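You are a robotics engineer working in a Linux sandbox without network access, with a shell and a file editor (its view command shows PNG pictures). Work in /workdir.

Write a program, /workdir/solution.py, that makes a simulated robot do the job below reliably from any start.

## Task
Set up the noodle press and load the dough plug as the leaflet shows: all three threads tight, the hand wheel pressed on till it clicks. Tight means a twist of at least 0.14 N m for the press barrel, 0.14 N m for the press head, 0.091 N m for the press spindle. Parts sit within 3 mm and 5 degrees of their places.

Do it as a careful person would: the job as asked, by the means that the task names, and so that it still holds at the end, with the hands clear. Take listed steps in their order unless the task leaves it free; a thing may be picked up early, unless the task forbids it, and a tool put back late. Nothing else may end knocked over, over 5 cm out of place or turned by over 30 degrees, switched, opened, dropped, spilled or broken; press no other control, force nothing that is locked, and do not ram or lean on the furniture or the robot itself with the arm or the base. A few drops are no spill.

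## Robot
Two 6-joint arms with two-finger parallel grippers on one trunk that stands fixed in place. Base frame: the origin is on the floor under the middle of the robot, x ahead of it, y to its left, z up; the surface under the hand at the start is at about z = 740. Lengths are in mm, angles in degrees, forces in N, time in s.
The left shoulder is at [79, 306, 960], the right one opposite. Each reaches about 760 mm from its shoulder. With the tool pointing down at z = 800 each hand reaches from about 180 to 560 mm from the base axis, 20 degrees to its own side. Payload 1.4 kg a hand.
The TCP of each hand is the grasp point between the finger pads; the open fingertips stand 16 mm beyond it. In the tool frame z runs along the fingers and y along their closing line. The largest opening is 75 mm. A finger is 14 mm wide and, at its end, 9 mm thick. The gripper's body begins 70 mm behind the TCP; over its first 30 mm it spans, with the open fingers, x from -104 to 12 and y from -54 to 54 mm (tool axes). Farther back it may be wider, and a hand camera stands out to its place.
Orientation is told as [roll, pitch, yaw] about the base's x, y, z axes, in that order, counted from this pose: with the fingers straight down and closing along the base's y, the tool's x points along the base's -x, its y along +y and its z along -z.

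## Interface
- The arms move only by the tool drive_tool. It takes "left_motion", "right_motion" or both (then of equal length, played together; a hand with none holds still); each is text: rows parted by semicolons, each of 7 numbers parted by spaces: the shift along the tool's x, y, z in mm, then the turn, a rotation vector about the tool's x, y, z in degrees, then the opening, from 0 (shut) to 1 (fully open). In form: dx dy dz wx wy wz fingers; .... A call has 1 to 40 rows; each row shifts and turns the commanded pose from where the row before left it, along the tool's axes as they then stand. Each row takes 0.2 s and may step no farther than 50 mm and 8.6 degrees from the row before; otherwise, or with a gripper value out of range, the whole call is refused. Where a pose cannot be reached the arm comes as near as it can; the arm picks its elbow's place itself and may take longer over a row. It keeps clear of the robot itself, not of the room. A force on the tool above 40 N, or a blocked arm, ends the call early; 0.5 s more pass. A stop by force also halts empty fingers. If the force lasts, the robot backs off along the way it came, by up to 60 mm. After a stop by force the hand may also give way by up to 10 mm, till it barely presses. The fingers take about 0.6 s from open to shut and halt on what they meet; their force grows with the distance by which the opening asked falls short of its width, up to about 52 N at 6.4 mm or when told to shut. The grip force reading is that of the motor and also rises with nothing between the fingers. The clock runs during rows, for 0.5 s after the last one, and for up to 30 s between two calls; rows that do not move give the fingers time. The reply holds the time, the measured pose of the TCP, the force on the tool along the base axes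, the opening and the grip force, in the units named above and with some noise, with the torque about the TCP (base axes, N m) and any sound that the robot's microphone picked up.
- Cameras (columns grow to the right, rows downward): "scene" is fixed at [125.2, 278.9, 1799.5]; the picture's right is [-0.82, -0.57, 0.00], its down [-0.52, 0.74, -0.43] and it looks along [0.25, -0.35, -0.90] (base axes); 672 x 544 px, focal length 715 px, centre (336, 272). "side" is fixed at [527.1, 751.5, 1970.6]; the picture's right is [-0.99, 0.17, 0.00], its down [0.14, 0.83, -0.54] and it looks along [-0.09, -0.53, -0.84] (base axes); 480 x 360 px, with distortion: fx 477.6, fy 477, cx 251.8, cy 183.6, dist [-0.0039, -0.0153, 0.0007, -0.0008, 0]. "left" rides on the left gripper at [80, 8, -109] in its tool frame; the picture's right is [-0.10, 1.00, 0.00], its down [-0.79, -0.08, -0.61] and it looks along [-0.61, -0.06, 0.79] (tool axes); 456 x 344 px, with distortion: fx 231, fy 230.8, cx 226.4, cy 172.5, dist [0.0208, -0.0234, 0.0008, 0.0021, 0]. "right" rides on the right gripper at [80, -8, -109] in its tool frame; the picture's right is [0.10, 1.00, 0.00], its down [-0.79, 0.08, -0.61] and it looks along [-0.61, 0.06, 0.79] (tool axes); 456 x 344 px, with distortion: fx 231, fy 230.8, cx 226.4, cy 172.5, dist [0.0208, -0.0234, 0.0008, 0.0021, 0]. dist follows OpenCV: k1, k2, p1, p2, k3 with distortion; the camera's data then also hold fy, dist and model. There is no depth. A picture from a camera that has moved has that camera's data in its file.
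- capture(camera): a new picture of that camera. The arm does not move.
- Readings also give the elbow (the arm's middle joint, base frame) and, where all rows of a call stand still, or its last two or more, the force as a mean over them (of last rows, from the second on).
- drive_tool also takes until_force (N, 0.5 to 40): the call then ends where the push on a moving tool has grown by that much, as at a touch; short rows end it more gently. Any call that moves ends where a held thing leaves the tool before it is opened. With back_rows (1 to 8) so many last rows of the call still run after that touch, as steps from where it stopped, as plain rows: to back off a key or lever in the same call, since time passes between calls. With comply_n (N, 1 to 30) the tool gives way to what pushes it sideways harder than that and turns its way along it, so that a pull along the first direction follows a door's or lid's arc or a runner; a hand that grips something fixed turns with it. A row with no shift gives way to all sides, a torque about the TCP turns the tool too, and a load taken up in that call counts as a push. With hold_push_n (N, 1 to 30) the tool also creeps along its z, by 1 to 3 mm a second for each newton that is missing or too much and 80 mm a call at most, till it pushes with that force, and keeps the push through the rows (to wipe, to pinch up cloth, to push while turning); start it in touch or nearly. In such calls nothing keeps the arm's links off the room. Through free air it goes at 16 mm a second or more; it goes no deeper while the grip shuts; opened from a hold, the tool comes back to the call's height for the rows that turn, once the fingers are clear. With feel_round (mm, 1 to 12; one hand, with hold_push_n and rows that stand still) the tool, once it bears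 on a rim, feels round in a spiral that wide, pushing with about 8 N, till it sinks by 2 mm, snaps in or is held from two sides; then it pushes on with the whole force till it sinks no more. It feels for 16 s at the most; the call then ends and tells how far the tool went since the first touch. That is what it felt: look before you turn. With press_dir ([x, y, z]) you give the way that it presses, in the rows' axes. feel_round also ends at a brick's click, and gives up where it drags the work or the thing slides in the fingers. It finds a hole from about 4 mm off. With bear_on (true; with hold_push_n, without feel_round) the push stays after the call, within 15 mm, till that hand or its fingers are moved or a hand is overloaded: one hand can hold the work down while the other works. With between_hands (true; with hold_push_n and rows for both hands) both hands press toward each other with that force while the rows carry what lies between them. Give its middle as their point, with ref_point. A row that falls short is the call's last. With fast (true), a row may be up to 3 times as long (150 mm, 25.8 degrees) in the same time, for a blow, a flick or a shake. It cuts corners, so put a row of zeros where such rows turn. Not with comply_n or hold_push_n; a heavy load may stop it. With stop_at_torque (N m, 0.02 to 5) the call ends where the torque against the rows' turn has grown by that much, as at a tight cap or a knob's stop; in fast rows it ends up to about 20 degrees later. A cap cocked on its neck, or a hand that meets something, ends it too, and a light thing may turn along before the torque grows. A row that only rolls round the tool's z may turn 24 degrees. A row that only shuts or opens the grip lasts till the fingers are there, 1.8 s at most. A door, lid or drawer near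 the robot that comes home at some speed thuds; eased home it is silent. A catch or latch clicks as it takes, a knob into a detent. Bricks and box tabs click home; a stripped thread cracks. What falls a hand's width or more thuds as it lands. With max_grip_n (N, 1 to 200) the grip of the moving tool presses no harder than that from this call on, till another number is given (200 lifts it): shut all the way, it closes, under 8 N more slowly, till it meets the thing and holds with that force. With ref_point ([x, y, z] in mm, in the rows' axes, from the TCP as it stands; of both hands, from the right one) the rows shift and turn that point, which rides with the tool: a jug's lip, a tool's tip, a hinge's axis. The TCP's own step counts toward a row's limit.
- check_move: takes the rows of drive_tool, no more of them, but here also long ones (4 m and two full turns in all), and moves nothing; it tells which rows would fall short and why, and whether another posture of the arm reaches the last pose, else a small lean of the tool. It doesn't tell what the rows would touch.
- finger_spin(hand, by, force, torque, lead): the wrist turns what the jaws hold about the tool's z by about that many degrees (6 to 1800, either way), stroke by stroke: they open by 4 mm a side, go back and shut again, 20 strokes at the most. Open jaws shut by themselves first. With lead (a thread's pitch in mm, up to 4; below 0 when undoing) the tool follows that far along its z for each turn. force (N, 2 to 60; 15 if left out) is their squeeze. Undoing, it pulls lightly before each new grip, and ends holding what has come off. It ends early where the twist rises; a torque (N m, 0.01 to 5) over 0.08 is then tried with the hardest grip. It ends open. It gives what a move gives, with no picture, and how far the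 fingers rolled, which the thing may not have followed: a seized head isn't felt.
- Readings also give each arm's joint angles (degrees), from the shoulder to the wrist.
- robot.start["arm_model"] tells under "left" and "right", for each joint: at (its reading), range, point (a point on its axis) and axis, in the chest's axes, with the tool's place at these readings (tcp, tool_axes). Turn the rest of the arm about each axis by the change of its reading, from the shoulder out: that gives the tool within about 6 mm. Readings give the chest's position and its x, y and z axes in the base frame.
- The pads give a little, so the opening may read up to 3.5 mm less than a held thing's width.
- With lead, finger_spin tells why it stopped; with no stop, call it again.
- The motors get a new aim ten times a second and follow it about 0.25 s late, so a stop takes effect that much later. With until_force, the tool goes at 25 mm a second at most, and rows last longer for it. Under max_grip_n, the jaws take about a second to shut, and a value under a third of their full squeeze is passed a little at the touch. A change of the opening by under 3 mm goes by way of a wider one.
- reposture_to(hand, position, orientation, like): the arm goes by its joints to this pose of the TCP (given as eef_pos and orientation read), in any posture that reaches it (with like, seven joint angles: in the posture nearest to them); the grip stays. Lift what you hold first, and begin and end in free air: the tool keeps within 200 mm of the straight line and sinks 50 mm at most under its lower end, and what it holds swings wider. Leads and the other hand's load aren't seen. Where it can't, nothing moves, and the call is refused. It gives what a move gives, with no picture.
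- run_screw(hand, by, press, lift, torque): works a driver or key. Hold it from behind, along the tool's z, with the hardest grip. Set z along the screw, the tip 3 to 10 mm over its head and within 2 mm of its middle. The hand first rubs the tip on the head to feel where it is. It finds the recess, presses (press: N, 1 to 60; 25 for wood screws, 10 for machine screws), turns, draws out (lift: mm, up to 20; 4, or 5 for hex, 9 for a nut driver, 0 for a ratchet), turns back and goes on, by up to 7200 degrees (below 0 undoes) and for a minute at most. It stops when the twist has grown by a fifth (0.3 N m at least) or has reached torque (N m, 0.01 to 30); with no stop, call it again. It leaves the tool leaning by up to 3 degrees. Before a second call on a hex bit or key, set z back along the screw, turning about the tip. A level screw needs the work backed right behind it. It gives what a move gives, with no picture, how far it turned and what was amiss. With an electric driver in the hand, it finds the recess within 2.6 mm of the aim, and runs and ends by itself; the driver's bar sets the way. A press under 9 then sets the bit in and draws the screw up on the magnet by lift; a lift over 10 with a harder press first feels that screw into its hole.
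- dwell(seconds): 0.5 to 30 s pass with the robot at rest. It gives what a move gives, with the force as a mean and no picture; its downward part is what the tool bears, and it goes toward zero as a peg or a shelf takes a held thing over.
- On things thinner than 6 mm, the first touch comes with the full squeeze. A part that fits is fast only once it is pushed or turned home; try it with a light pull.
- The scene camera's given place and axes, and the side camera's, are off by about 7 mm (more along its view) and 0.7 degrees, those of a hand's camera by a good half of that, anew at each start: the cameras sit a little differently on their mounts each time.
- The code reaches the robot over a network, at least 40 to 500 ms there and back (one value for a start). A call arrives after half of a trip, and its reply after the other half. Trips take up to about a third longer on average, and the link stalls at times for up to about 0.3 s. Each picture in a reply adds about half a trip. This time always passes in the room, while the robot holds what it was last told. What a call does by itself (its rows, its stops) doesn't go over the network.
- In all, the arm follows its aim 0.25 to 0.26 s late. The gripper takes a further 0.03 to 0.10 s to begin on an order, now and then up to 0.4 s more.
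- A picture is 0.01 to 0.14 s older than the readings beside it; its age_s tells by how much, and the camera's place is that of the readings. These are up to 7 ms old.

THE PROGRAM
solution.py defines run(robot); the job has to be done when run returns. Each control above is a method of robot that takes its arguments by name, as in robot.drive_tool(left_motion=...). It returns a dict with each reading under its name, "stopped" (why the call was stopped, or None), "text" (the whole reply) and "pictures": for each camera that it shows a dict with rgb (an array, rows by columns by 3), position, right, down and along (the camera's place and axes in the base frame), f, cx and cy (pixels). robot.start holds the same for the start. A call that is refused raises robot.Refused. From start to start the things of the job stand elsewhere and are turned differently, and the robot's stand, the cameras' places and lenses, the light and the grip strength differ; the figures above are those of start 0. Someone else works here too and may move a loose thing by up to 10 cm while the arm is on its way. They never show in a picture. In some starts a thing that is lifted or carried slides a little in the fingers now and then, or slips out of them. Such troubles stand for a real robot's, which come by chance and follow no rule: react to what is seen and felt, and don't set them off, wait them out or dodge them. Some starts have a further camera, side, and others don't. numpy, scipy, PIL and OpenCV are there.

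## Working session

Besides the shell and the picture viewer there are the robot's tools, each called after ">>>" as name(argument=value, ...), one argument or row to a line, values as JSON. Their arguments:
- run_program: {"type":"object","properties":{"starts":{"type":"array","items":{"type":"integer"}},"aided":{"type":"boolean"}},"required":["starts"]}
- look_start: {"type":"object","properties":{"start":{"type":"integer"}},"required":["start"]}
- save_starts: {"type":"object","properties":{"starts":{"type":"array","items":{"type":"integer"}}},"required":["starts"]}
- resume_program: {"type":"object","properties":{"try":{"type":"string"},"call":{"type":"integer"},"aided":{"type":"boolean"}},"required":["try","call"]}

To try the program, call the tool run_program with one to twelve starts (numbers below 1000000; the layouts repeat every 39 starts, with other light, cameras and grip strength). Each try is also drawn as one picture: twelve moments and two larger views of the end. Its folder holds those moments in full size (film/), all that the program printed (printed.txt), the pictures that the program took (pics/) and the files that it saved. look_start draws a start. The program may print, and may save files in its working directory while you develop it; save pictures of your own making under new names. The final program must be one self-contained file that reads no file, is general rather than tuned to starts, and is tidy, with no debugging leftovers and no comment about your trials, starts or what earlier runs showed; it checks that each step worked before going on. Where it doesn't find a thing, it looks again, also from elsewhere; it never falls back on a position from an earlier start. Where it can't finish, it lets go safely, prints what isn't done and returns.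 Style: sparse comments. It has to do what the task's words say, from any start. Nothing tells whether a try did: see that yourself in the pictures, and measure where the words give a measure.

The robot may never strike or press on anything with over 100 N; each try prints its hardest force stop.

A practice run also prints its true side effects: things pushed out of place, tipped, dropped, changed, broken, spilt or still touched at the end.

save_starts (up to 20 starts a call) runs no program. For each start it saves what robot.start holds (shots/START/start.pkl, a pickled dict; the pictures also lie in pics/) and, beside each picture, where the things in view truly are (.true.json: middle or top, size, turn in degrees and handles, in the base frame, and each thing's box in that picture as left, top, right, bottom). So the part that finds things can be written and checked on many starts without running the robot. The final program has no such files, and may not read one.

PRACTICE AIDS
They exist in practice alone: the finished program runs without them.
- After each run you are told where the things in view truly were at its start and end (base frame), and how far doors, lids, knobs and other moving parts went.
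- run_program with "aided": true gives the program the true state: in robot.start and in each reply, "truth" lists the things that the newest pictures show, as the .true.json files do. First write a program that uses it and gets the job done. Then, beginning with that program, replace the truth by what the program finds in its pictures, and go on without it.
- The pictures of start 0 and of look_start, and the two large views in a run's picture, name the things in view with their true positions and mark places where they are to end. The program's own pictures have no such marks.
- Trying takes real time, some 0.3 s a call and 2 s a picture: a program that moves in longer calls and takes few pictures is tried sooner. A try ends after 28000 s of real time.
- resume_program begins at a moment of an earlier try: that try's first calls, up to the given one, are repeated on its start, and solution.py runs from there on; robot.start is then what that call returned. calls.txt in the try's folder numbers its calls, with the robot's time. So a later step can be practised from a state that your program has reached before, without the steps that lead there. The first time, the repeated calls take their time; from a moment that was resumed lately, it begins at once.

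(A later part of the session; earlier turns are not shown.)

```bash
cd /workdir; cat src/h_job.py
```

```text
# Handling

GRIPPED = certainty(1.2, 0.4, 1.2, 0.5, 1.5, 0.7)
SLIPPED = certainty(4, 0.5, 5, 0.7, 9, 1)
PINCHED = certainty(4, 1.5, 4, 8, 8, 8)
SEATED = certainty(2.5, 2.5, 2.5, 3, 3, 4)


def grips(arm, step):
    return arm.opening == 0 and step.fits(arm.width())


class Thread:
    """Turns a gripped part in its thread, stroke by stroke."""

    def __init__(self, arm, step, berth, yaw, span):
        self.arm, self.step, self.berth, self.yaw, self.span = arm, step, berth, yaw, span
        self.thing, self.length = arm.load, 360 * (step.depth - step.seat) / step.pitch

    def tool(self, yaw, screwed_in):
        sunk = self.step.pitch * np.clip(screwed_in, 0, self.length) / 360
        return shift(z=-sunk) @ self.berth.place @ rz(yaw) @ inv(self.arm.hold)

    def turn(self, goal, pace, force=0.0, **options):
        """Turns to a yaw. Gives True if the twist ended the turn."""
        arm, push = self.arm, self.arm.push(force)
        rows = [arm.reach(self.tool(yaw, self.thing.screwed_in + self.yaw - yaw)) + push
                for yaw in np.linspace(self.yaw, goal, int(abs(self.yaw - goal) / pace) + 2)[1:]]
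        stopped = arm.play(rows, **options)
        if stopped:
            middle = (self.yaw + goal) / 2
            goal = middle + heading(inv(self.berth.place @ rz(middle)) @ arm.tool() @ arm.hold)
        self.thing.screwed_in, self.yaw = self.thing.screwed_in + self.yaw - goal, goal
        if stopped and "torque" not in stopped:
            raise Trouble(f"the {arm.name} arm {stopped}")
        return bool(stopped)

    def grip_anew(self, goal):
        arm = self.arm
        arm.open(self.step.width + 10)
        arm.follow(arm.paced([arm.reach(self.tool(yaw, self.thing.screwed_in))
                              for yaw in np.linspace(self.yaw, goal, 25)], 40))
        arm.trim(1.2)
        arm.shut(self.step.force)
        if not grips(arm, self.step):
            raise Trouble(f"the {self.step.kind} was missed while it was turned")
        arm.load, self.yaw = self.thing, goal

    def wring(self, idle):
        """Turns on in small steps. Gives True once the twist has risen enough."""
        for _ in range(8):
            self.turn(self.yaw - 2, 2)
            if self.arm.read("torque")[2] > idle + self.step.torque:
                self.turn(self.yaw + 5, 2)
                return True
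            if self.yaw < self.span[1] - 4:
                break
        return False

    def tighten(self):
        """Gives True if the part got tight at the end of its thread."""
        (first, last), idle = self.span, []
        while self.thing.screwed_in < self.length + 540:
            if not self.turn(last, 7, 2.5 if self.thing.screwed_in < 200 else 0, stop_at_torque=0.2):
                idle.append(self.arm.read("torque")[2])
            elif self.wring(np.median(idle or [0.08])):
                return self.thing.screwed_in > self.length - 150
            if self.yaw < last + 15:
                self.grip_anew(first)
        return False

    def undo(self):
        first, last = self.span
        self.thing.screwed_in = min(self.thing.screwed_in, self.length)
        while self.thing.screwed_in > -90:
            if self.yaw > first - 15:
                self.grip_anew(last)
            self.turn(first, 7)
        self.thing.screwed_in = 0.0


class Job:
    def __init__(self, robot):
        self.link, self.scene = Link(robot), Scene()
        self.arms = [Arm(self.link, "right"), Arm(self.link, "left")]
        self.eyes = Eyes(self.scene, self.arms)
        self.parts = {(step, index): None for step in STEPS for index in range(3 if step.kind == "leg" else 1)}

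    def to_do(self):
        return [task for task, thing in self.parts.items() if not (thing and thing.fitted)]

    def guide(self, step):
        return self.scene.all(step.guide)[0]

    def berth(self, step, socket):
        offset = shift(*(SOCKETS[socket] if step.kind == "leg" else (0, 0)), step.depth - SEATS[step.guide])
        return Berth(offset, self.guide(step), step.entry - step.depth, 120 * (step.kind == "cradle"), step.pitch > 0)

    def seat(self, step, socket):
        return shift(z=step.seat - step.depth) @ self.berth(step, socket).place

    def nearest_arm(self, thing):
        return min(self.arms, key=lambda arm: apart(arm.base, thing.place))

    def find(self, arm, thing):
        """Looks for a thing that is not seen where it was."""
        if (thing.fallen or not self.eyes.look_for(arm, thing)) and not self.eyes.search(thing):
            raise Trouble(f"the {thing.kind} was not found")

    def take_hold(self, step, thing, berth):
        """Grips a thing with a grasp that suits the berth. Gives the arm that holds it."""
        unmoved = 0
        for _ in range(6):
            plan = plan_transfer(self.scene, self.arms, step, thing, berth)
            if plan.arm is None:
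                break
            arm, before = plan.arm, thing.place
            thing.failed_grasps.append(tool_on(thing, plan.grasp))  # till it has worked
            if not self.close_in(arm, step, thing, plan.grasp, unmoved > 1):
                unmoved = unmoved + 1 if apart(thing.place, before) < 4 else 0
                continue
            tool = tool_on(thing, plan.grasp)
            arm.glide(tool, 10)
            if norm((arm.tool() - tool)[:3, 3]) < 16:
                arm.trim(step.leeway)
            if norm((arm.tool() - tool)[:3, 3]) < 7:
                arm.shut(step.force)
            if grips(arm, step):
                hold = inv(arm.tool()) @ thing.squared()
                arm.hold = arm.first_hold = shift(y=-apply(hold, step.middle(inv(hold)))[1]) @ hold
                arm.load, arm.manner = thing, step
                return arm
            arm.open(step.opening)
            arm.back_off(step.clearance)
        if thing.setbacks > 3 and not thing.doubted:  # something else may have been taken for it
            thing.doubted = True
            self.eyes.search(thing, elsewhere=True)
        raise Trouble(f"the {thing.kind} could not be {'gripped' if plan.arm else 'reached'}")

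    def close_in(self, arm, step, thing, grasp, is_confirmed):
        """Brings the open hand up to a thing. Gives False if the grasp has to be planned anew."""
        away = step.clearance * (1.4 if thing.fallen else 1)
        self.eyes.take(arm)
        for distance, tolerance in ((away + HOVER, 12), (away - 6, 3)):
            before, tool = thing.place, tool_on(thing, grasp) @ shift(z=-distance)
            if distance > away:
                self.scene.travel(arm, arm.reach(tool), step.opening)
            else:
                arm.glide(tool)
                arm.settle(1.2)
            view = arm.look()
            if not self.eyes.follow(view, thing) and not is_confirmed:
                self.find(arm, thing)
                return False
            if apart(thing.place, before) > tolerance or abs(lean(thing.place) - lean(before)) > 10:
                thing.failed_grasps.pop()
                return False
            if distance > away:
                self.eyes.watch(view, thing.place)
        return self.scene.gauge(arm, step.opening, thing)(arm.reach(tool_on(thing, grasp))) > 1.5

    def pick(self, step, thing, berth):
        arm = self.take_hold(step, thing, berth)
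        thing.guesses, thing.failed_grasps, thing.carrier, thing.seated = [thing.place], [], None, False
        above = arm.solve(shift(z=LIFT) @ arm.tool(arm.aim))
        if thing.is_raised or above is not None and self.scene.gauge(arm, arm.width(), thing)(above) > 2:
            arm.rise(LIFT, 8)
        else:
            arm.back_off(LIFT)
        self.inspect_load(arm.look(), step)
        return arm

    def inspect_load(self, view, step):
        """Measures how the thing lies in the fingers. Gives False if the picture does not tell."""
        arm, thing = view.arm, view.arm.load
        if not grips(arm, step):
            raise Trouble(f"the {thing.kind} slipped out")

        def worth(option):
            """A shadow's edge can feign a tilt, so a tilt has to beat a good fit clearly."""
            tilt = lean(inv(arm.first_hold) @ arm.mount @ option.pose)
            return option.merit() - np.clip(fit.merit() - 0.62, 0, min((tilt / 40) ** 2, 0.11))

        tool, joint = arm.tool(view.joints), inv(PAD) @ arm.first_hold
        firm, loose = (hinged(PINCHED if thing.kind == "dish" else prior, joint) for prior in (GRIPPED, SLIPPED))
        fit = slid = self.eyes.fit(view, thing, tool @ arm.first_hold, firm, tool @ arm.hold)
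        spread, random = np.linalg.inv(loose) + np.diag([0, 0, 0, 0, 0, 8]) ** 2, np.random.default_rng(0)
        for scale, widest in ((1.2, 7), (1, 4), (0.5, 4), (0.25, 3)):
            centre = view.pose @ slid.pose
            for slide in scale * random.multivariate_normal(np.zeros(6), spread, 20):
                slid = max(slid, self.eyes.fit(view, thing, tool @ arm.hold, np.linalg.inv(spread),
                                               centre @ twist(slide), widest), key=worth)
        if fit.merit() < GOOD_FIT:  # it may have swung round between the pads
            for angle, x, z in itertools.product(range(-84, 85, 12), (-5, 5), (-5, 5)):
                swung = tool @ PAD @ shift(x, 0, z) @ ry(angle) @ joint
                slid = max(slid, self.eyes.fit(view, thing, swung, np.linalg.inv(spread), widest=7), key=worth)
        if worth(slid) > worth(fit) + (0.01 if thing.setbacks else 0.022) and slid.merit() > FAIR_FIT + 0.05:
            fit, arm.first_hold = slid, arm.mount @ slid.pose
        if fit.merit() > FAIR_FIT:
            arm.hold = arm.mount @ fit.pose
            thing.place = view.pose @ fit.pose
        return fit.merit() > FAIR_FIT + 0.04

    def way_in(self, arm, step, berth):
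        return approach(arm, self.scene.gauge(arm, step.opening, arm.load), step, berth, arm.hold, 0)

    def line_up(self, arm, step, berth):
        """Brings the load to just over its berth. Gives its yaw there and the range for screwing."""
        guide, looked_around = berth.guide, False
        for _ in range(4):
            planned = berth.place
            cost, yaw, span = self.way_in(arm, step, berth)
            if np.isinf(cost):
                raise Trouble(f"the {step.kind} cannot be brought to its place")
            tool = shift(z=berth.entry + HOVER) @ planned @ rz(yaw) @ inv(arm.hold)
            gap = self.scene.gauge(arm, arm.opening, arm.load)
            higher = [arm.solve(shift(z=up) @ tool, 2) for up in np.linspace(OVERHEAD, 5, 6)]
            self.scene.travel(arm, next((q for q in higher if q is not None and gap(q) > 5), arm.reach(tool)))
            for close in (False, True, True, True):
                if close:
                    arm.settle(1.0)
                view = arm.look()
                if not self.inspect_load(view, step) and close and guide and not arm.load.setbacks:
                    raise Trouble(f"the {step.kind} has shifted in the fingers")
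                if guide and not self.eyes.follow(view, guide) and not looked_around:
                    if not self.eyes.look_for(arm, guide):
                        raise Trouble(f"the {guide.kind} is not where it was")
                    looked_around = True
                    break
                if apart(berth.place, planned) > 10:
                    break
                over = shift(z=berth.entry + HOVER) @ berth.place @ rz(yaw)
                error = norm(untwist(inv(over) @ arm.load.place) * [1, 1, 0.4, 1, 1, 1])
                if close and error < (2.5 if guide else 6):
                    return yaw, span
                if arm.solve(over @ inv(arm.hold)) is None:
                    break
                arm.glide(over @ inv(arm.hold), 8)
        raise Trouble(f"the {step.kind} could not be lined up")

    def sink(self, arm, tool, entry, slack):
        """Lowers the tool to a pose in short steps, and feels round more widely wherever it gets stuck.

        A load that is caught on the rim is not forced, but lifted and tried a little to the side.
        """
        rim = max(entry - 3, slack)
        for offset in ((0, 0), (0, 0), *circle(1.6, 3)) if entry > slack else ((0, 0),):
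            arm.glide(shift(*offset, entry + 3) @ tool, 5)
            arm.trim(0.6)
            above, stuck = entry + 3, 0
            while stuck < (3 if above > rim else 6):
                goal = max(above - (2 if stuck else 7), 0)
                arm.feel_round(shift(*offset, goal) @ tool, 1 + 0.7 * stuck, (1.5 + stuck) * (stuck > 0 or goal == 0))
                before, above = above, arm.tool()[2, 3] - tool[2, 3]
                if above < 1.3 and goal == 0 or above < slack and stuck > 1:
                    return True
                stuck = stuck + 1 if before - above < 2.5 else 0
            if above < rim:
                break
        return False

    def seek(self, arm, rim):
        """Feels for the spindle's shallow hole. rim is the load's pose when it is level with the hole's edge.

        A picture tells distance poorly. A touch beside the hole shows that error, and the height to compare with.
        """
        sight = unit((arm.tool() @ arm.hold - arm.camera(arm.joints()))[:3, 3])
        beside = 7.5 * unit(np.array([-sight[1], sight[0]]))
        height = arm.touch(shift(*beside) @ rim @ inv(arm.hold), 4)
        error = np.r_[sight[:2] * (height + 0.4) * sight[2] / (sight[2] ** 2 + 0.06), height]
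        arm.hold = arm.hold @ shift(*-error @ rim[:3, :3])
        return any(arm.touch(shift(*offset) @ rim @ inv(arm.hold), 2) < -0.55 for offset in ((0, 0), *circle(2.5, 5)))

    def snap(self, arm, tool, entry):
        """Presses the wheel on till it clicks."""
        self.link.heard = ""
        if not self.sink(arm, shift(z=4) @ tool, entry - 4, 2.5):
            return False
        for force in (6, 10, 14, 18):
            if "snap" not in self.link.heard:
                arm.feel_round(shift(z=max(arm.tool()[2, 3] - tool[2, 3] - 2, 0)) @ tool, 1.0, force)
        return "snap" in self.link.heard

    def screw(self, arm, step, berth, yaw, span):
        """Gives True if the part got tight, else takes it out of the thread again."""
        thread = Thread(arm, step, berth, yaw, span)
        arm.feel_round(thread.tool(yaw, arm.load.screwed_in), 2, 3)
        if thread.tighten():
            return True
        thread.undo()
        return False

    def let_go(self, arm, step, berth):
        arm.load.carrier, arm.load.seated = berth.guide, bool(berth.guide)
        arm.load.place = berth.place @ rz(heading(inv(berth.place) @ arm.tool() @ arm.hold))
        arm.bias = arm.bias / 2
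        arm.follow([arm.joints()] * 2)
        arm.open(step.opening)
        arm.back_off(step.clearance)

    def put(self, arm, step, berth):
        for _ in range(3):
            yaw, span = self.line_up(arm, step, berth)
            tool = berth.place @ rz(yaw) @ inv(arm.hold)
            if step.kind == "wheel" and berth.guide:
                inside = self.snap(arm, tool, berth.entry)
            elif step.kind == "spindle" and berth.guide:
                inside = self.seek(arm, shift(z=berth.entry) @ berth.place @ rz(yaw))
            else:
                inside = self.sink(arm, tool, berth.entry, step.slack if berth.guide else 5) or not berth.guide
            if inside and (not span or self.screw(arm, step, berth, yaw, span)):
                self.let_go(arm, step, berth)
                return
            arm.load.setbacks += 1
            arm.rise((shift(z=berth.entry + HOVER) @ tool - arm.tool(arm.aim))[2, 3], 5)
        raise Trouble(f"the {step.kind} did not go in")

    def screw_on(self, step, thing, berth):
        """Goes on with a part that was left in its thread."""
        thing.place, thing.carrier = shift(z=-step.pitch * thing.screwed_in / 360) @ berth.place, self.guide(step)
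        arm = self.take_hold(step, thing, berth)
        _, yaw, span = self.way_in(arm, step, berth)
        if not span:
            raise Trouble(f"there is no room to turn the {step.kind}")
        yaw += heading(inv(berth.place @ rz(yaw)) @ arm.tool() @ arm.hold)
        if not self.screw(arm, step, berth, yaw, span):
            arm.rise(LIFT, 5)
            raise Trouble(f"the {step.kind} did not get tight")
        self.let_go(arm, step, berth)
        return arm

    def relay(self, step, thing, berth):
        """Moves a thing to a handier place on the table, if that is needed. Gives True if it did."""
        cost = plan_transfer(self.scene, self.arms, step, thing, berth).cost
        if cost < (25 if step.kind == "leg" else 0 if thing.fallen and step.pitch else 12):
            return False
        for manner in manners(self.scene, self.arms, step, thing) if np.isinf(cost) else (step,):
            halt = plan_relay(self.scene, self.arms, step, manner, thing, berth, self.eyes.bare_spots)
            if halt:
                self.put(self.pick(manner, thing, halt), manner, halt)
                return True
        return False

    def transfer(self, step, thing, socket):
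        """Takes a part to its berth, by way of the table if one grasp will not do. Gives the arm that did it."""
        berth = self.berth(step, socket)
        if thing.fitted:
            return self.nearest_arm(thing)
        if thing.screwed_in > 0:
            return self.screw_on(step, thing, berth)
        for _ in range(4):
            if not self.relay(step, thing, berth) or not thing.fallen:
                break
        arm = self.pick(step, thing, berth)
        self.put(arm, step, berth)
        return arm

    def check(self, arm, step, thing, socket):
        """Looks whether a part sits right, and from elsewhere if that is in doubt."""
        guide, yaw, amiss = self.guide(step), heading(inv(self.seat(step, socket)) @ thing.place), []
        thing.place = self.seat(step, socket) @ rz(yaw)
        for view in itertools.chain([arm.look()], self.eyes.views_of(arm, thing.place, 3)):
            if amiss:
                self.eyes.follow(view, guide)
            thing.place = self.seat(step, socket) @ rz(yaw)
            fit = self.eyes.fit(view, thing, thing.place, SEATED)
            error = inv(thing.place) @ view.pose @ fit.pose
            if (fit.merit() > FAIR_FIT and norm(error[:2, 3]) < 4.5 and abs(error[2, 3]) < 3.5
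                    and lean(error) < np.clip(110 / thing.shape.radius, 2, 5)):
                return
            amiss.append((fit, view.pose @ fit.pose))
        seen = [place for fit, place in amiss if fit.merit() > GOOD_FIT]
        if len(seen) > 1 and not step.is_fastened and step.kind != "plug":
            thing.place, thing.carrier = seen[-1], None
            raise Trouble(f"the {step.kind} does not sit right")
        missing = not seen and any(fit.count > 25 and fit.quality < FAIR_FIT for fit, _ in amiss)
        if missing and self.eyes.search(thing) and not thing.carrier:
            raise Trouble(f"the {step.kind} has come off")

    def set_down(self, arm, manner):
        """Puts the load on a free spot, upright if the grip allows."""
        for tilt, limit in itertools.product(manner.rests(), (10, 30)):
            for halt in halts(self.scene, [arm], arm.load, self.eyes.bare_spots, tilt):
                if self.way_in(arm, manner, halt)[0] < limit:
                    return self.put(arm, manner, halt)
        raise Trouble(f"there is no place to put the {manner.kind} down")

    def find_dropped(self, arm, step, thing, socket):
        """Looks under the hand first. A part that fell over the press may have landed in it."""
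        seat, thing.place = self.seat(step, socket), shift(*(arm.tool() @ arm.hold)[:2, 3], TABLE)
        if apart(thing.place, seat) < 40:
            thing.guesses += [seat, shift(z=step.depth - step.seat) @ seat, shift(z=step.entry - step.seat) @ seat]
        self.link.call("dwell", seconds=2)
        if not self.eyes.search(thing):
            raise Trouble(f"the {step.kind} has fallen and was not found")
        if norm((thing.place - seat)[:3, 3]) < 4 and lean(thing.place) < 5 and not step.is_fastened:
            thing.carrier, thing.seated = self.guide(step), True

    def recover(self, step, thing, socket):
        """Frees the hands after a mishap, and looks for what has fallen and at the press."""
        for arm in self.arms:
            if arm.load and grips(arm, arm.manner) and thing.screwed_in <= 0:
                arm.rise(12, 5)
                self.set_down(arm, arm.manner)
            elif arm.opening < FULL_OPENING:
                dropped = arm.load and thing.screwed_in <= 0
                arm.open(step.opening)
                if self.scene.gauge(arm, arm.opening, thing if dropped else None)(arm.aim) < 12:
                    arm.back_off(step.clearance)
                if dropped:
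                    self.find_dropped(arm, step, thing, socket)
        self.find(self.nearest_arm(self.guide(step)), self.guide(step))

    def fit_part(self, step, thing, socket):
        """Tries till the part sits, or till another one has to go first."""
        last = None
        while thing.setbacks < 12:
            try:
                if last:
                    self.recover(step, thing, socket)
                if self.guide(step).fitted and not (thing.fallen and self.spares(thing.kind)):
                    self.check(self.transfer(step, thing, socket), step, thing, socket)
                return
            except Trouble as trouble:
                print(f"Trying again, as {trouble}.")
                thing.setbacks += 3 if str(trouble) == last else 1
                last = str(trouble)
        raise Trouble(f"the {step.kind} could not be fitted")

    def spares(self, kind):
        """The upright parts of a kind that have not been taken yet."""
        return [thing for thing in self.scene.all(kind) if thing not in self.parts.values() and not thing.fallen]

    def next_part(self, task):
        """A leg that has fallen waits till the others are out of its way."""
        kind, thing = task[0].kind, self.parts[task]
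        if thing and not (thing.fallen and self.spares(kind)):
            return thing
        things = self.spares(kind) or [thing for thing in self.scene.all(kind) if thing not in self.parts.values()]
        if not things:
            things = [self.scene.add(kind, self.scene.all("foot")[0].place)]
            if not self.eyes.search(things[0], elsewhere=True):
                raise Trouble(f"the {kind} was not found")
        return min(things, key=lambda thing: thing.place[1, 3])

    def assemble(self):
        self.eyes.prepare()
        foot = self.scene.all("foot")[0].place
        sockets = sorted(range(3), key=lambda i: -apart(foot @ shift(*SOCKETS[i]), self.arms[1].base))
        while self.to_do():
            step, index = task = self.to_do()[0]
            self.parts[task] = self.next_part(task)
            self.fit_part(step, self.parts[task], sockets[index])

    def withdraw(self):
        """Lowers whatever is still held till it stands on something, lets go and takes the hands away."""
        for arm in self.arms:
            try:
                if arm.load:
                    arm.lower(arm.load.place[2, 3] - TABLE + 10)
                    arm.open(arm.manner.opening)
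                    arm.back_off(50)
                self.scene.park(arm)
            except Trouble as trouble:
                print(f"The {arm.name} hand is not parked, as {trouble}.")


def run(robot):
    job = Job(robot)
    try:
        job.assemble()
    except Trouble as trouble:
        print(f"Stopped, as {trouble}. Not fitted: {', '.join(step.kind for step, _ in job.to_do())}.")
    job.withdraw()
```

```bash
cd /workdir; cat src/f_finding.py
```

```text
# Finding things

# The heights of each thing's clearest outlines, and its colour inside the first of them: brightness,
# red and yellow as log ratios to the table's. The surest come first.
LOOKS = {
    "foot": ((13, 32), (-0.45, 0.5, 0.02)), "rack": ((26,), (-0.13, 0.25, 0.3)), "head": ((24,), (-0.4, 0.26, 0.95)),
    "piston": ((11,), (-0.45, -0.47, -0.35)), "die": ((17,), (-0.35, 0.25, 0.9)), "cradle": ((8,), (0.25, 0, 0)),
    "dish": ((26,), (0.38, 0, 0)), "saucer": ((13,), (0.23, -0.12, -0.08)), "barrel": ((77,), (-0.15, 0, 0)),
    "wheel": ((24,), (-0.65, 0, 0)), "plug": ((38,), (0.35, 0.04, 0.04)), "spindle": ((43,), (0.1, 0, 0)),
}
# The tilts, besides upright, at which a part can come to rest when it has fallen.
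RESTS = {"leg": (90,), "die": (90,), "barrel": (94, 180), "plug": (90,), "piston": (90, 124),
         "head": (90, 151, 180), "spindle": (90,), "wheel": (38, 90, 180)}
TABLE_AREA = (130, -760), (880, 560)
FOOT_AREA = (100, -500), (750, 400)
SWEEP = ((-15, 245, 960, (12,)), (0, 290, 960, (20, -18, -52)), (20, 440, 930, (-50, -28, -5, 18)))
STANDING = certainty(4, 4, 1, 0.5, 0.5, 5)
LYING = certainty(4, 4, 1.5, 2, 2, 6)
GOOD_FIT, FAIR_FIT = 0.72, 0.6
LEG_FLOOR, SAUCER_FLOOR = 6.0, 5.0


def tones(colours):
    return colours.mean(2), colours[..., 0] - colours[..., 1], colours[..., 1] - colours[..., 2]


def propose(chart, kind, count, area=True):
    """The likeliest upright places of a thing in the chart, with their scores."""
    (heights, colour), shape = LOOKS[kind], SHAPES[kind]
    _, colours, weight = chart.layer(heights[0])
    shown = np.float32(weight > 0.005)
    strange = shown * np.minimum(sum(((np.clip(tone, -0.75, most) - usual) / spread) ** 2 for tone, usual, spread, most
                                     in zip(tones(colours), colour, (0.45, 0.14, 0.22), (1, 0.5, 2))), 4)
    yaws, scores = np.arange(0, shape.period or 1, 250 / shape.radius), []
    for yaw in yaws:
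        points, tangents = apply(rz(yaw), shape.points), apply(rz(yaw), shape.tangents)
        levels, across = [abs(points[:, 2] - height) <= 2 for height in heights], tangents[:, 0] - 1j * tangents[:, 1]
        edges = np.mean([chart.gather(chart.layer(height)[0], points[level, :2], -across[level] ** 2 / level.sum())
                         for height, level in zip(heights, levels)], 0)
        rim = points[levels[0], :2] - 4 * unit(points[levels[0], :2])
        share = chart.gather(shown, rim, 1 / len(rim))
        scores.append(np.where(area & (share > 0.2), edges - 0.2 * chart.gather(strange, rim, 1 / len(rim)), -1))
    scores = np.array(scores)
    return [(shift(*chart.grid[cell], TABLE) @ rz(yaws[scores.argmax(0)[cell]]), scores.max(0)[cell])
            for cell in chart.peaks(scores.max(0), count, 20)]


def find_leaflet(chart, beyond_x):
    """The middle of the leaflet's lower edge: a step from dark to bright, of the board's length."""
    bright = chart.layer(0)[1].mean(2)
    step = np.clip(np.c_[bright[:, 3:], bright[:, -3:]] - bright - 0.1, 0, 0.25)
    y = np.arange(-250, 251, 2)
    weights = np.where(abs(y) < LEAFLET_HALF_WIDTH, 1, -2)
    scores = {yaw: chart.gather(step, np.outer(y, rz(yaw)[:2, 1]), weights) * (chart.grid[..., 0] > beyond_x)
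              for yaw in range(-12, 13)}
    yaw = max(scores, key=lambda yaw: scores[yaw].max())
    return shift(*chart.grid[chart.peaks(scores[yaw], 1, 0)[0]], TABLE) @ rz(yaw) @ shift(-3)


def find_platform(views):
    """How far out the robot's platform reaches: its lower edge is dark against the table."""
    chart = Chart([view for view in views if view.pose[0, 3] > 180], (120, -440), (205, 440))
    _, colours, weight = chart.layer(55)
    return chart.grid[0, np.gradient(colours.mean(2), axis=1)[(weight > 0.005).all(1)].sum(0).argmax(), 0] - 1


def centred(shape, place):
    """A shape's pose as seen from its own middle, in the base's axes."""
    return shift(*-apply(place, [0, 0, shape.height / 2])) @ place


def at_rest(shape, place):
    """How surely a shape that rests on something is at this place."""
    return STANDING if lean(place) < 12 else hinged(LYING, centred(shape, place))


def red_disc(chart, least=0.6, area=True):
    """Roughly where the foot is, by its colour alone, if at least this share of it shows."""
    _, colours, weight = chart.layer(14)
    red = np.float32(tones(colours)[1] > 0.35)

    def mean(values, radii):
        points = np.vstack([circle(r, r) for r in radii])
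        return chart.gather(values, points, 1 / len(points))

    share = mean(red, range(10, 85, 8))
    score = share - mean(red, (90, 98, 106)) - 0.2 * mean((weight > 0.005) - red, (74, 82))
    score[~(area & (share > least))] = -9
    return shift(*chart.grid[score > score.max() - 0.01].mean(0), TABLE) if score.max() > -9 else None


def sight_foot(view):
    place = red_disc(Chart([view], *FOOT_AREA))
    if place is None:
        return None
    best = max((view.fit(SHAPES["foot"], inv(view.pose) @ place @ rz(yaw), certainty(15, 15, 15, 4, 4, 30), widest=7)
                for yaw in range(0, 120, 15)), key=Fit.merit)
    return best if best.merit() > GOOD_FIT else None


class Eyes:
    """Calibrates the arms, charts the table and keeps track of the things on it."""

    def __init__(self, scene, arms):
        self.scene, self.arms, self.bare_spots = scene, arms, []
        self.views, self.layout = [], []  # the first pictures, and the shapes and places found in them

    def take(self, arm):
        for other in self.arms:
            if other is not arm:
                self.scene.park(other)

    def look_from(self, arm, q):
        self.take(arm)
        self.scene.travel(arm, q, None if arm.load else FULL_OPENING)
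        return arm.look()

    def sweep_stops(self, arm, offset=0):
        stops = [arm.solve(arm.base @ rz((bearing - offset) * arm.side) @ shift(radius, 0, height) @ hand(0, tilt))
                 for tilt, radius, height, bearings in SWEEP for bearing in bearings]
        gap = self.scene.gauge(arm, FULL_OPENING)
        return [q for q in stops if q is not None and gap(q) > 15]

    def sweep(self, arm, offset=0):
        return [self.look_from(arm, q) for q in self.sweep_stops(arm, offset)]

    def viewpoints(self, arm, spot, count):
        """Postures, as near and as unlike as may be, in which the hand camera sees the spot."""
        gap, found = self.scene.gauge(arm, FULL_OPENING, arm.load, bool(arm.load), TABLE + 15), []
        c, s = cos_sin(10 if arm.load else 22)
        for distance in range(300 if arm.load else 230, 640, 35):
            for yaw, tilt in itertools.product(sorted(range(-90, 91, 15), key=abs), (0, 12, -10, 24, 36)):
                q = arm.solve(shift(*spot[:3, 3]) @ hand(arm.bearing(spot) + yaw, tilt)
                              @ shift(s * distance - 80, 0, 109 - c * distance), 3)
                if q is not None and gap(q) > 20 and not self.scene.hides(spot[:3, 3], arm.camera(q)[:3, 3]):
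                    found.append(q)
            if len(found) > 4 * count:
                break
        chosen = found[:1]
        while len(chosen) < min(count, len(found)):
            chosen.append(max(found, key=lambda q: norm((q - chosen) * [2, 2, 2, 1, 1, 1]).min()))
        return chosen

    def views_of(self, arm, spot, count):
        """Pictures of a spot from several sides, each taken only when it is asked for."""
        for q in self.viewpoints(arm, spot, count):
            yield self.look_from(arm, q)

    def calibrate(self, arm, foot):
        """Learns an arm's errors from pictures of the foot, and gives the foot's place."""
        for attempt in range(3):
            views = self.sweep(arm, 8 * attempt)
            if not attempt:
                arm.fit_mount(views)
            spot = red_disc(Chart(views, *FOOT_AREA)) if foot is None or attempt == 1 else foot
            if spot is None:
                continue
            views += [self.look_from(arm, q) for q in sorted(self.viewpoints(arm, spot, 9), key=lambda q: q[5])]
            sightings = [(view, fit) for view in views for fit in [sight_foot(view)] if fit]
            if len(sightings) < 6:
                continue
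            place, misfits = arm.calibrate(sightings, on_table(sightings[-1][0].pose @ sightings[-1][1].pose))
            if (misfits < 60).sum() >= max(6, 0.65 * len(misfits)):
                self.views += views
                return place
            arm.set_errors(0 * arm.errors)
        raise Trouble(f"the {arm.name} hand camera could not be calibrated on the foot")

    def prepare(self):
        """The foot also ties the two arms' frames together, so it must not have been moved in between."""
        first, second = self.arms
        foot = self.calibrate(first, None)
        place = self.calibrate(second, foot)
        if apart(place, foot) > 12:
            foot = next((on_table(view.pose @ fit.pose) for view in self.views_of(first, place, 4)
                         for fit in [sight_foot(view)] if fit), place)
        second.frame = foot @ inv(place @ rz(120 * round(heading(inv(place) @ foot) / 120)))
        second.set_errors(second.errors)
        for arm in self.arms:
            own = [view for view in self.views if view.arm is arm]
            _, colours, weight = Chart(own, (320, 150 * arm.side - 300), (520, 150 * arm.side + 300)).layer(0)
            arm.table_colour = np.exp(np.median(colours[weight > 0.01], 0) / 2)
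        self.scene.platform_front = find_platform(self.views)
        self.note("foot", foot)
        self.chart_table()

    def note(self, kind, place, carrier=None):
        thing = self.scene.add(kind, place, carrier)
        self.layout.append((thing.shape, place))
        if kind == "rack":
            legs = [self.confirm("leg", place @ shift(*hole, LEG_FLOOR)) for hole in RACK_HOLES]
            if legs[-1][1] > legs[0][1]:
                thing.place, legs = place @ rz(180), legs[::-1]
            for leg, _ in legs[:3]:
                self.note("leg", leg, thing)

    def confirm(self, kind, place):
        """Fits a thing in the three first pictures that show its place best. Gives the place and the merit."""
        def setting(view):
            back = inv(view.pose)
            return back @ place, [(other, back @ there) for other, there in neighbours]

        neighbours = [(other, there) for other, there in self.layout if 15 < apart(there, place) < 110]
        shape, prior = SHAPES[kind], certainty(3, 3, 1.5, 0.7, 0.7, 4)
        views = sorted(self.views, key=lambda view: -len(view.outline(shape, *setting(view))[0])
                       / norm((view.pose - place)[:3, 3]) ** 2)[:3]
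        fits = [view.fit(shape, at, prior, others) for view in views for at, others in [setting(view)]]
        found = [view.pose @ fit.pose for view, fit in zip(views, fits)]
        middle = np.median([seen[:2, 3] for seen in found], 0)
        merits = sorted(fit.merit() * (norm(seen[:2, 3] - middle) < 6) for fit, seen in zip(fits, found))
        return shift(*middle, place[2, 3]) @ rz(heading(found[0])), merits[1]

    def identify(self, chart, kind, leniency):
        """Adds the thing to the scene if the chart shows it. Otherwise gives the places that came nearest."""
        saucers, options = self.scene.all("saucer"), []
        for place, score in propose(chart, kind, 8):
            if kind == "plug" and saucers and apart(place, saucers[0].place) < 25:
                place = shift(z=SAUCER_FLOOR) @ place
            elif self.scene.is_taken(place, 2):
                continue
            if len(options) < 3 and self.scene.is_open(place[:3, 3]):
                options.append((*self.confirm(kind, place), score))
        good = [(2 * merit + score, place) for place, merit, score in options
                if min(merit + min(score, 0.5) / 5 - 0.81, (score - 0.2) / 2) > -leniency]
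        if good:
            self.note(kind, max(good, key=lambda option: option[0])[1])
        return [] if good else [option[0] for option in options[:2]]

    def chart_table(self):
        for attempt in range(4):
            chart = Chart(self.views, *TABLE_AREA)
            self.scene.leaflet = find_leaflet(chart, self.scene.all("foot")[0].place[0, 3] + 85)
            doubts = {kind: self.identify(chart, kind, 0.025 * attempt) for kind in LOOKS if not self.scene.all(kind)}
            missing = [kind for kind in doubts if kind != "saucer" and not self.scene.all(kind)]
            if not missing or attempt == 3:
                break
            for arm in self.arms:
                spots = [spot for kind in missing for spot in doubts[kind] if spot[1, 3] * arm.side > 0]
                self.views += [view for spot in spots for view in self.views_of(arm, spot, 2)]
                if attempt:
                    self.views += self.sweep(arm, 7 * attempt)
        self.scene.charted = True
        self.find_bare_spots()

    def find_bare_spots(self):
        """Spots (x, y, room) amid the things where a picture shows plain table, or where a known thing stands."""
        places, room = np.float32([thing.place[:2, 3] for thing in self.scene.things]), 0
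        charts = [Chart([view], places.min(0) - 110, places.max(0) + 110) for view in self.views]
        grid = charts[0].grid
        known = np.any([norm(grid - [x, y]) < r + 25 for x, y, r, *_ in self.scene.posts()], 0)
        for edges, colours, weight in (chart.layer(0) for chart in charts):
            plain = np.all([abs(tone) < limit for tone, limit in zip(tones(colours), (0.35, 0.09, 0.09))], 0)
            bare = known | plain & (abs(edges) < 0.5) & (weight > 0.02)
            room = np.maximum(room, cv2.distanceTransform(np.uint8(bare), cv2.DIST_L2, 5) * Chart.CELL)
        spots = np.dstack([grid, room])[::5, ::5].reshape(-1, 3)
        self.bare_spots = [(x, y, np.inf) for x, y in places] + [
            (x, y, room) for x, y, room in spots if cv2.pointPolygonTest(cv2.convexHull(places), (x, y), True) > -40]

    def fit(self, view, thing, place, prior=None, start=None, widest=3):
        back, moved = inv(view.pose), place @ inv(thing.place)
        others = [(other.shape, back @ there) for other in self.scene.things if other is not thing
                  for there in [moved @ other.place if other.root() is thing else other.place]
                  if apart(there, place) < 200] + [(self.scene, back)] * int(place[0, 3] < 300)
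        return view.fit(thing.shape, back @ place, at_rest(thing.shape, place) if prior is None else prior, others,
                        None if start is None else back @ start, widest)

    def whereabouts(self, view, thing):
        """Places that a loose thing may have been pushed to, as far as the picture tells."""
        if thing.fallen or thing.kind not in LOOKS:
            return []
        chart, period = Chart([view], thing.place[:2, 3] - 220, thing.place[:2, 3] + 220), thing.shape.period or 1
        area = norm(chart.grid - thing.place[:2, 3]) < 125
        if thing.kind == "foot":
            spot = red_disc(chart, 0.12, area)
            return [] if spot is None else [spot @ rz(heading(thing.place) + yaw) for yaw in range(-45, 46, 15)]
        return [place @ rz(period * round(heading(inv(place) @ thing.place) / period))
                for place, score in propose(chart, thing.kind, 4, area)
                if score > 0.08 and self.scene.is_open(place[:3, 3]) and not self.scene.is_taken(place, 0, thing)]

    def track(self, view, thing):
        """Whether the picture shows a thing at its place or, if it is loose, nearby. Notes the place."""
        fit = self.fit(view, thing, thing.place)
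        if fit.merit() < GOOD_FIT + 0.06 and not thing.carrier:
            fits = [self.fit(view, thing, place, widest=7 if thing.kind == "foot" else 4)
                    for place in self.whereabouts(view, thing)]
            fit = max([fit] + [other for other in fits if other.merit() > GOOD_FIT + 0.03 and other.merit()
                               > fit.merit() + 0.08 * (apart(view.pose @ other.pose, thing.place) > 15)], key=Fit.merit)
        seen = view.pose @ fit.pose
        if fit.merit() < (FAIR_FIT if apart(seen, thing.place) < 3 else GOOD_FIT):
            return False
        if apart(seen, thing.place) > 5 or abs(heading(inv(thing.place) @ seen)) > 8:
            self.scene.move(thing, seen)
        thing.place = seen
        return True

    def follow(self, view, thing):
        """Tracks a thing that may have been moved together with what carries it."""
        root = thing.root()
        return self.track(view, thing) or root is not thing and self.track(view, root) and self.track(view, thing)

    def look_for(self, arm, thing):
        """Whether a thing is seen about its place from somewhere else."""
        return any(self.follow(view, thing) for view in self.views_of(arm, thing.place, 4))

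    def suspects(self, view, thing, near, radius, leaning=()):
        """Poses around a place, upright or fallen, at which the picture may show the thing. The best come first."""
        spots, tilts = self.scene.ledges(near, radius), (0, *RESTS.get(thing.kind, ()), *leaning)
        places = [place for tilt in tilts for place in view.scan(thing.shape, tilt, spots)]
        fits = [self.fit(view, thing, place) for place in places + [thing.place] + thing.guesses]
        return [view.pose @ fit.pose for fit in sorted(fits, key=Fit.merit)[::-1] if fit.merit() > FAIR_FIT]

    def is_plausible(self, thing, place, overlooked):
        """What the first pictures show as well, away from the parts, is some other thing."""
        if any(norm(untwist(inv(guess) @ place)[:5]) < 7 for guess in thing.guesses):
            return True
        if not (self.scene.is_open(apply(place, thing.shape.hull)).mean() > 0.5 and self.scene.can_rest(thing, place)):
            return False
        if lean(place) < 12 and (overlooked or any(apart(place, there) < 20 for _, there in self.layout)):
            return True
        return self.confirm(thing.kind, place)[1] < FAIR_FIT

    def triangulate(self, views, thing, place):
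        """The merit of the pose near a place that suits several pictures at once, and that pose."""
        def fits_within(spread, widest):
            prior = hinged(certainty(*[spread] * 6), shift(z=-thing.shape.height / 2))
            return [self.fit(view, thing, place, prior, widest=widest) for view in views]

        ground = apply(place, thing.shape.hull)[:, 2].min()
        for spread, widest in ((5, 5), (4, 4), (2, 2), (2, 2)):
            information, pull = hinged(certainty(15, 15, 0.5, 10, 10, 10), centred(thing.shape, place)), 0
            for view, fit in zip(views, fits_within(spread, widest)):
                weight = fit.weight(1.5, 1.5, 1.5, 0.7, 0.7, 0.7)
                information, pull = information + weight, pull + weight @ untwist(inv(place) @ view.pose @ fit.pose)
            place = place @ twist(np.linalg.solve(information, pull))
            place = shift(z=ground - apply(place, thing.shape.hull)[:, 2].min()) @ place
        fits = fits_within(1, 2)
        shares = np.array([min(fit.count / 40, 1) for fit in fits])
        misses = norm(np.array([(view.pose @ fit.pose - place)[:3, 3] for view, fit in zip(views, fits)]))
        return shares @ ([fit.quality for fit in fits] - (misses / 25) ** 2) / max(shares.sum(), 2.5), place

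    def examine(self, thing, near, radius, overlooked, views):
        """The merit and the pose around a place on which pictures from several sides agree best."""
        for arm in sorted(self.arms, key=lambda arm: apart(arm.base, near)):
            views += self.views_of(arm, near, 4 - len(views))
        leaning = (74, 106) if thing.kind in ("leg", "spindle") else (45,)
        options = [place for view in views for place in itertools.islice(
            (place for place in self.suspects(view, thing, near, radius, leaning)
             if self.is_plausible(thing, place, overlooked)), 3)]
        best = 0, None
        for place in options:
            found = self.triangulate(views, thing, place)
            if found[0] > best[0] and self.is_plausible(thing, found[1], overlooked):
                best = found
        if thing.kind == "leg" and best[0] and lean(best[1]) > 12:  # its two ends look much alike
            best = max(best, self.triangulate(views, thing, best[1] @ shift(z=thing.shape.height) @ ry(180)),
                       key=lambda option: option[0])
        return best

    def clues(self, thing, elsewhere, overlooked):
        """Where to look closely: at its last place, and then wherever the sweeps show something like it."""
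        if not elsewhere:
            yield thing.place, 110, []
        seen = [thing.place] * 2 * elsewhere
        for offset, arm in itertools.product((0, 14), sorted(self.arms, key=lambda arm: apart(arm.base, thing.place))):
            for view in (self.look_from(arm, q) for q in self.sweep_stops(arm, offset)):
                for place in self.suspects(view, thing, view.pose @ shift(z=260), 330):
                    is_new = sum(apart(place, other) < 30 for other in seen) < 2
                    if is_new and self.is_plausible(thing, place, overlooked):
                        seen.append(place)
                        yield place @ shift(z=thing.shape.height / 2), 40, [view]
                        break

    def search(self, thing, elsewhere=False):
        """Whether a lost thing is found, near its last place or anywhere on the table. Notes the place."""
        overlooked = elsewhere and not thing.guesses
        self.scene.things.remove(thing)
        self.scene.charted = False
        try:
            for near, radius, views in self.clues(thing, elsewhere, overlooked):
                least = GOOD_FIT if views else FAIR_FIT + 0.07
                merit, found = self.examine(thing, near, radius, overlooked, views)
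                if merit > least:
                    if apart(found, thing.place) > 5:
                        thing.carrier, thing.screwed_in = None, 0.0
                    self.scene.move(thing, found)
                    return True
            return False
        finally:
            self.scene.things.append(thing)
            self.scene.charted = True

    def watch(self, view, near):
        """Checks on the loose things around a place."""
        for thing in self.scene.things:
            if not thing.carrier and thing is not view.arm.load and 10 < apart(thing.place, near) < 220:
                at = inv(view.pose) @ thing.place
                if len(view.outline(thing.shape, at)[0]) > 0.3 * len(thing.shape.points):
                    before = thing.place
                    if self.track(view, thing) and apart(thing.place, before) < 5:
                        thing.place = before
```

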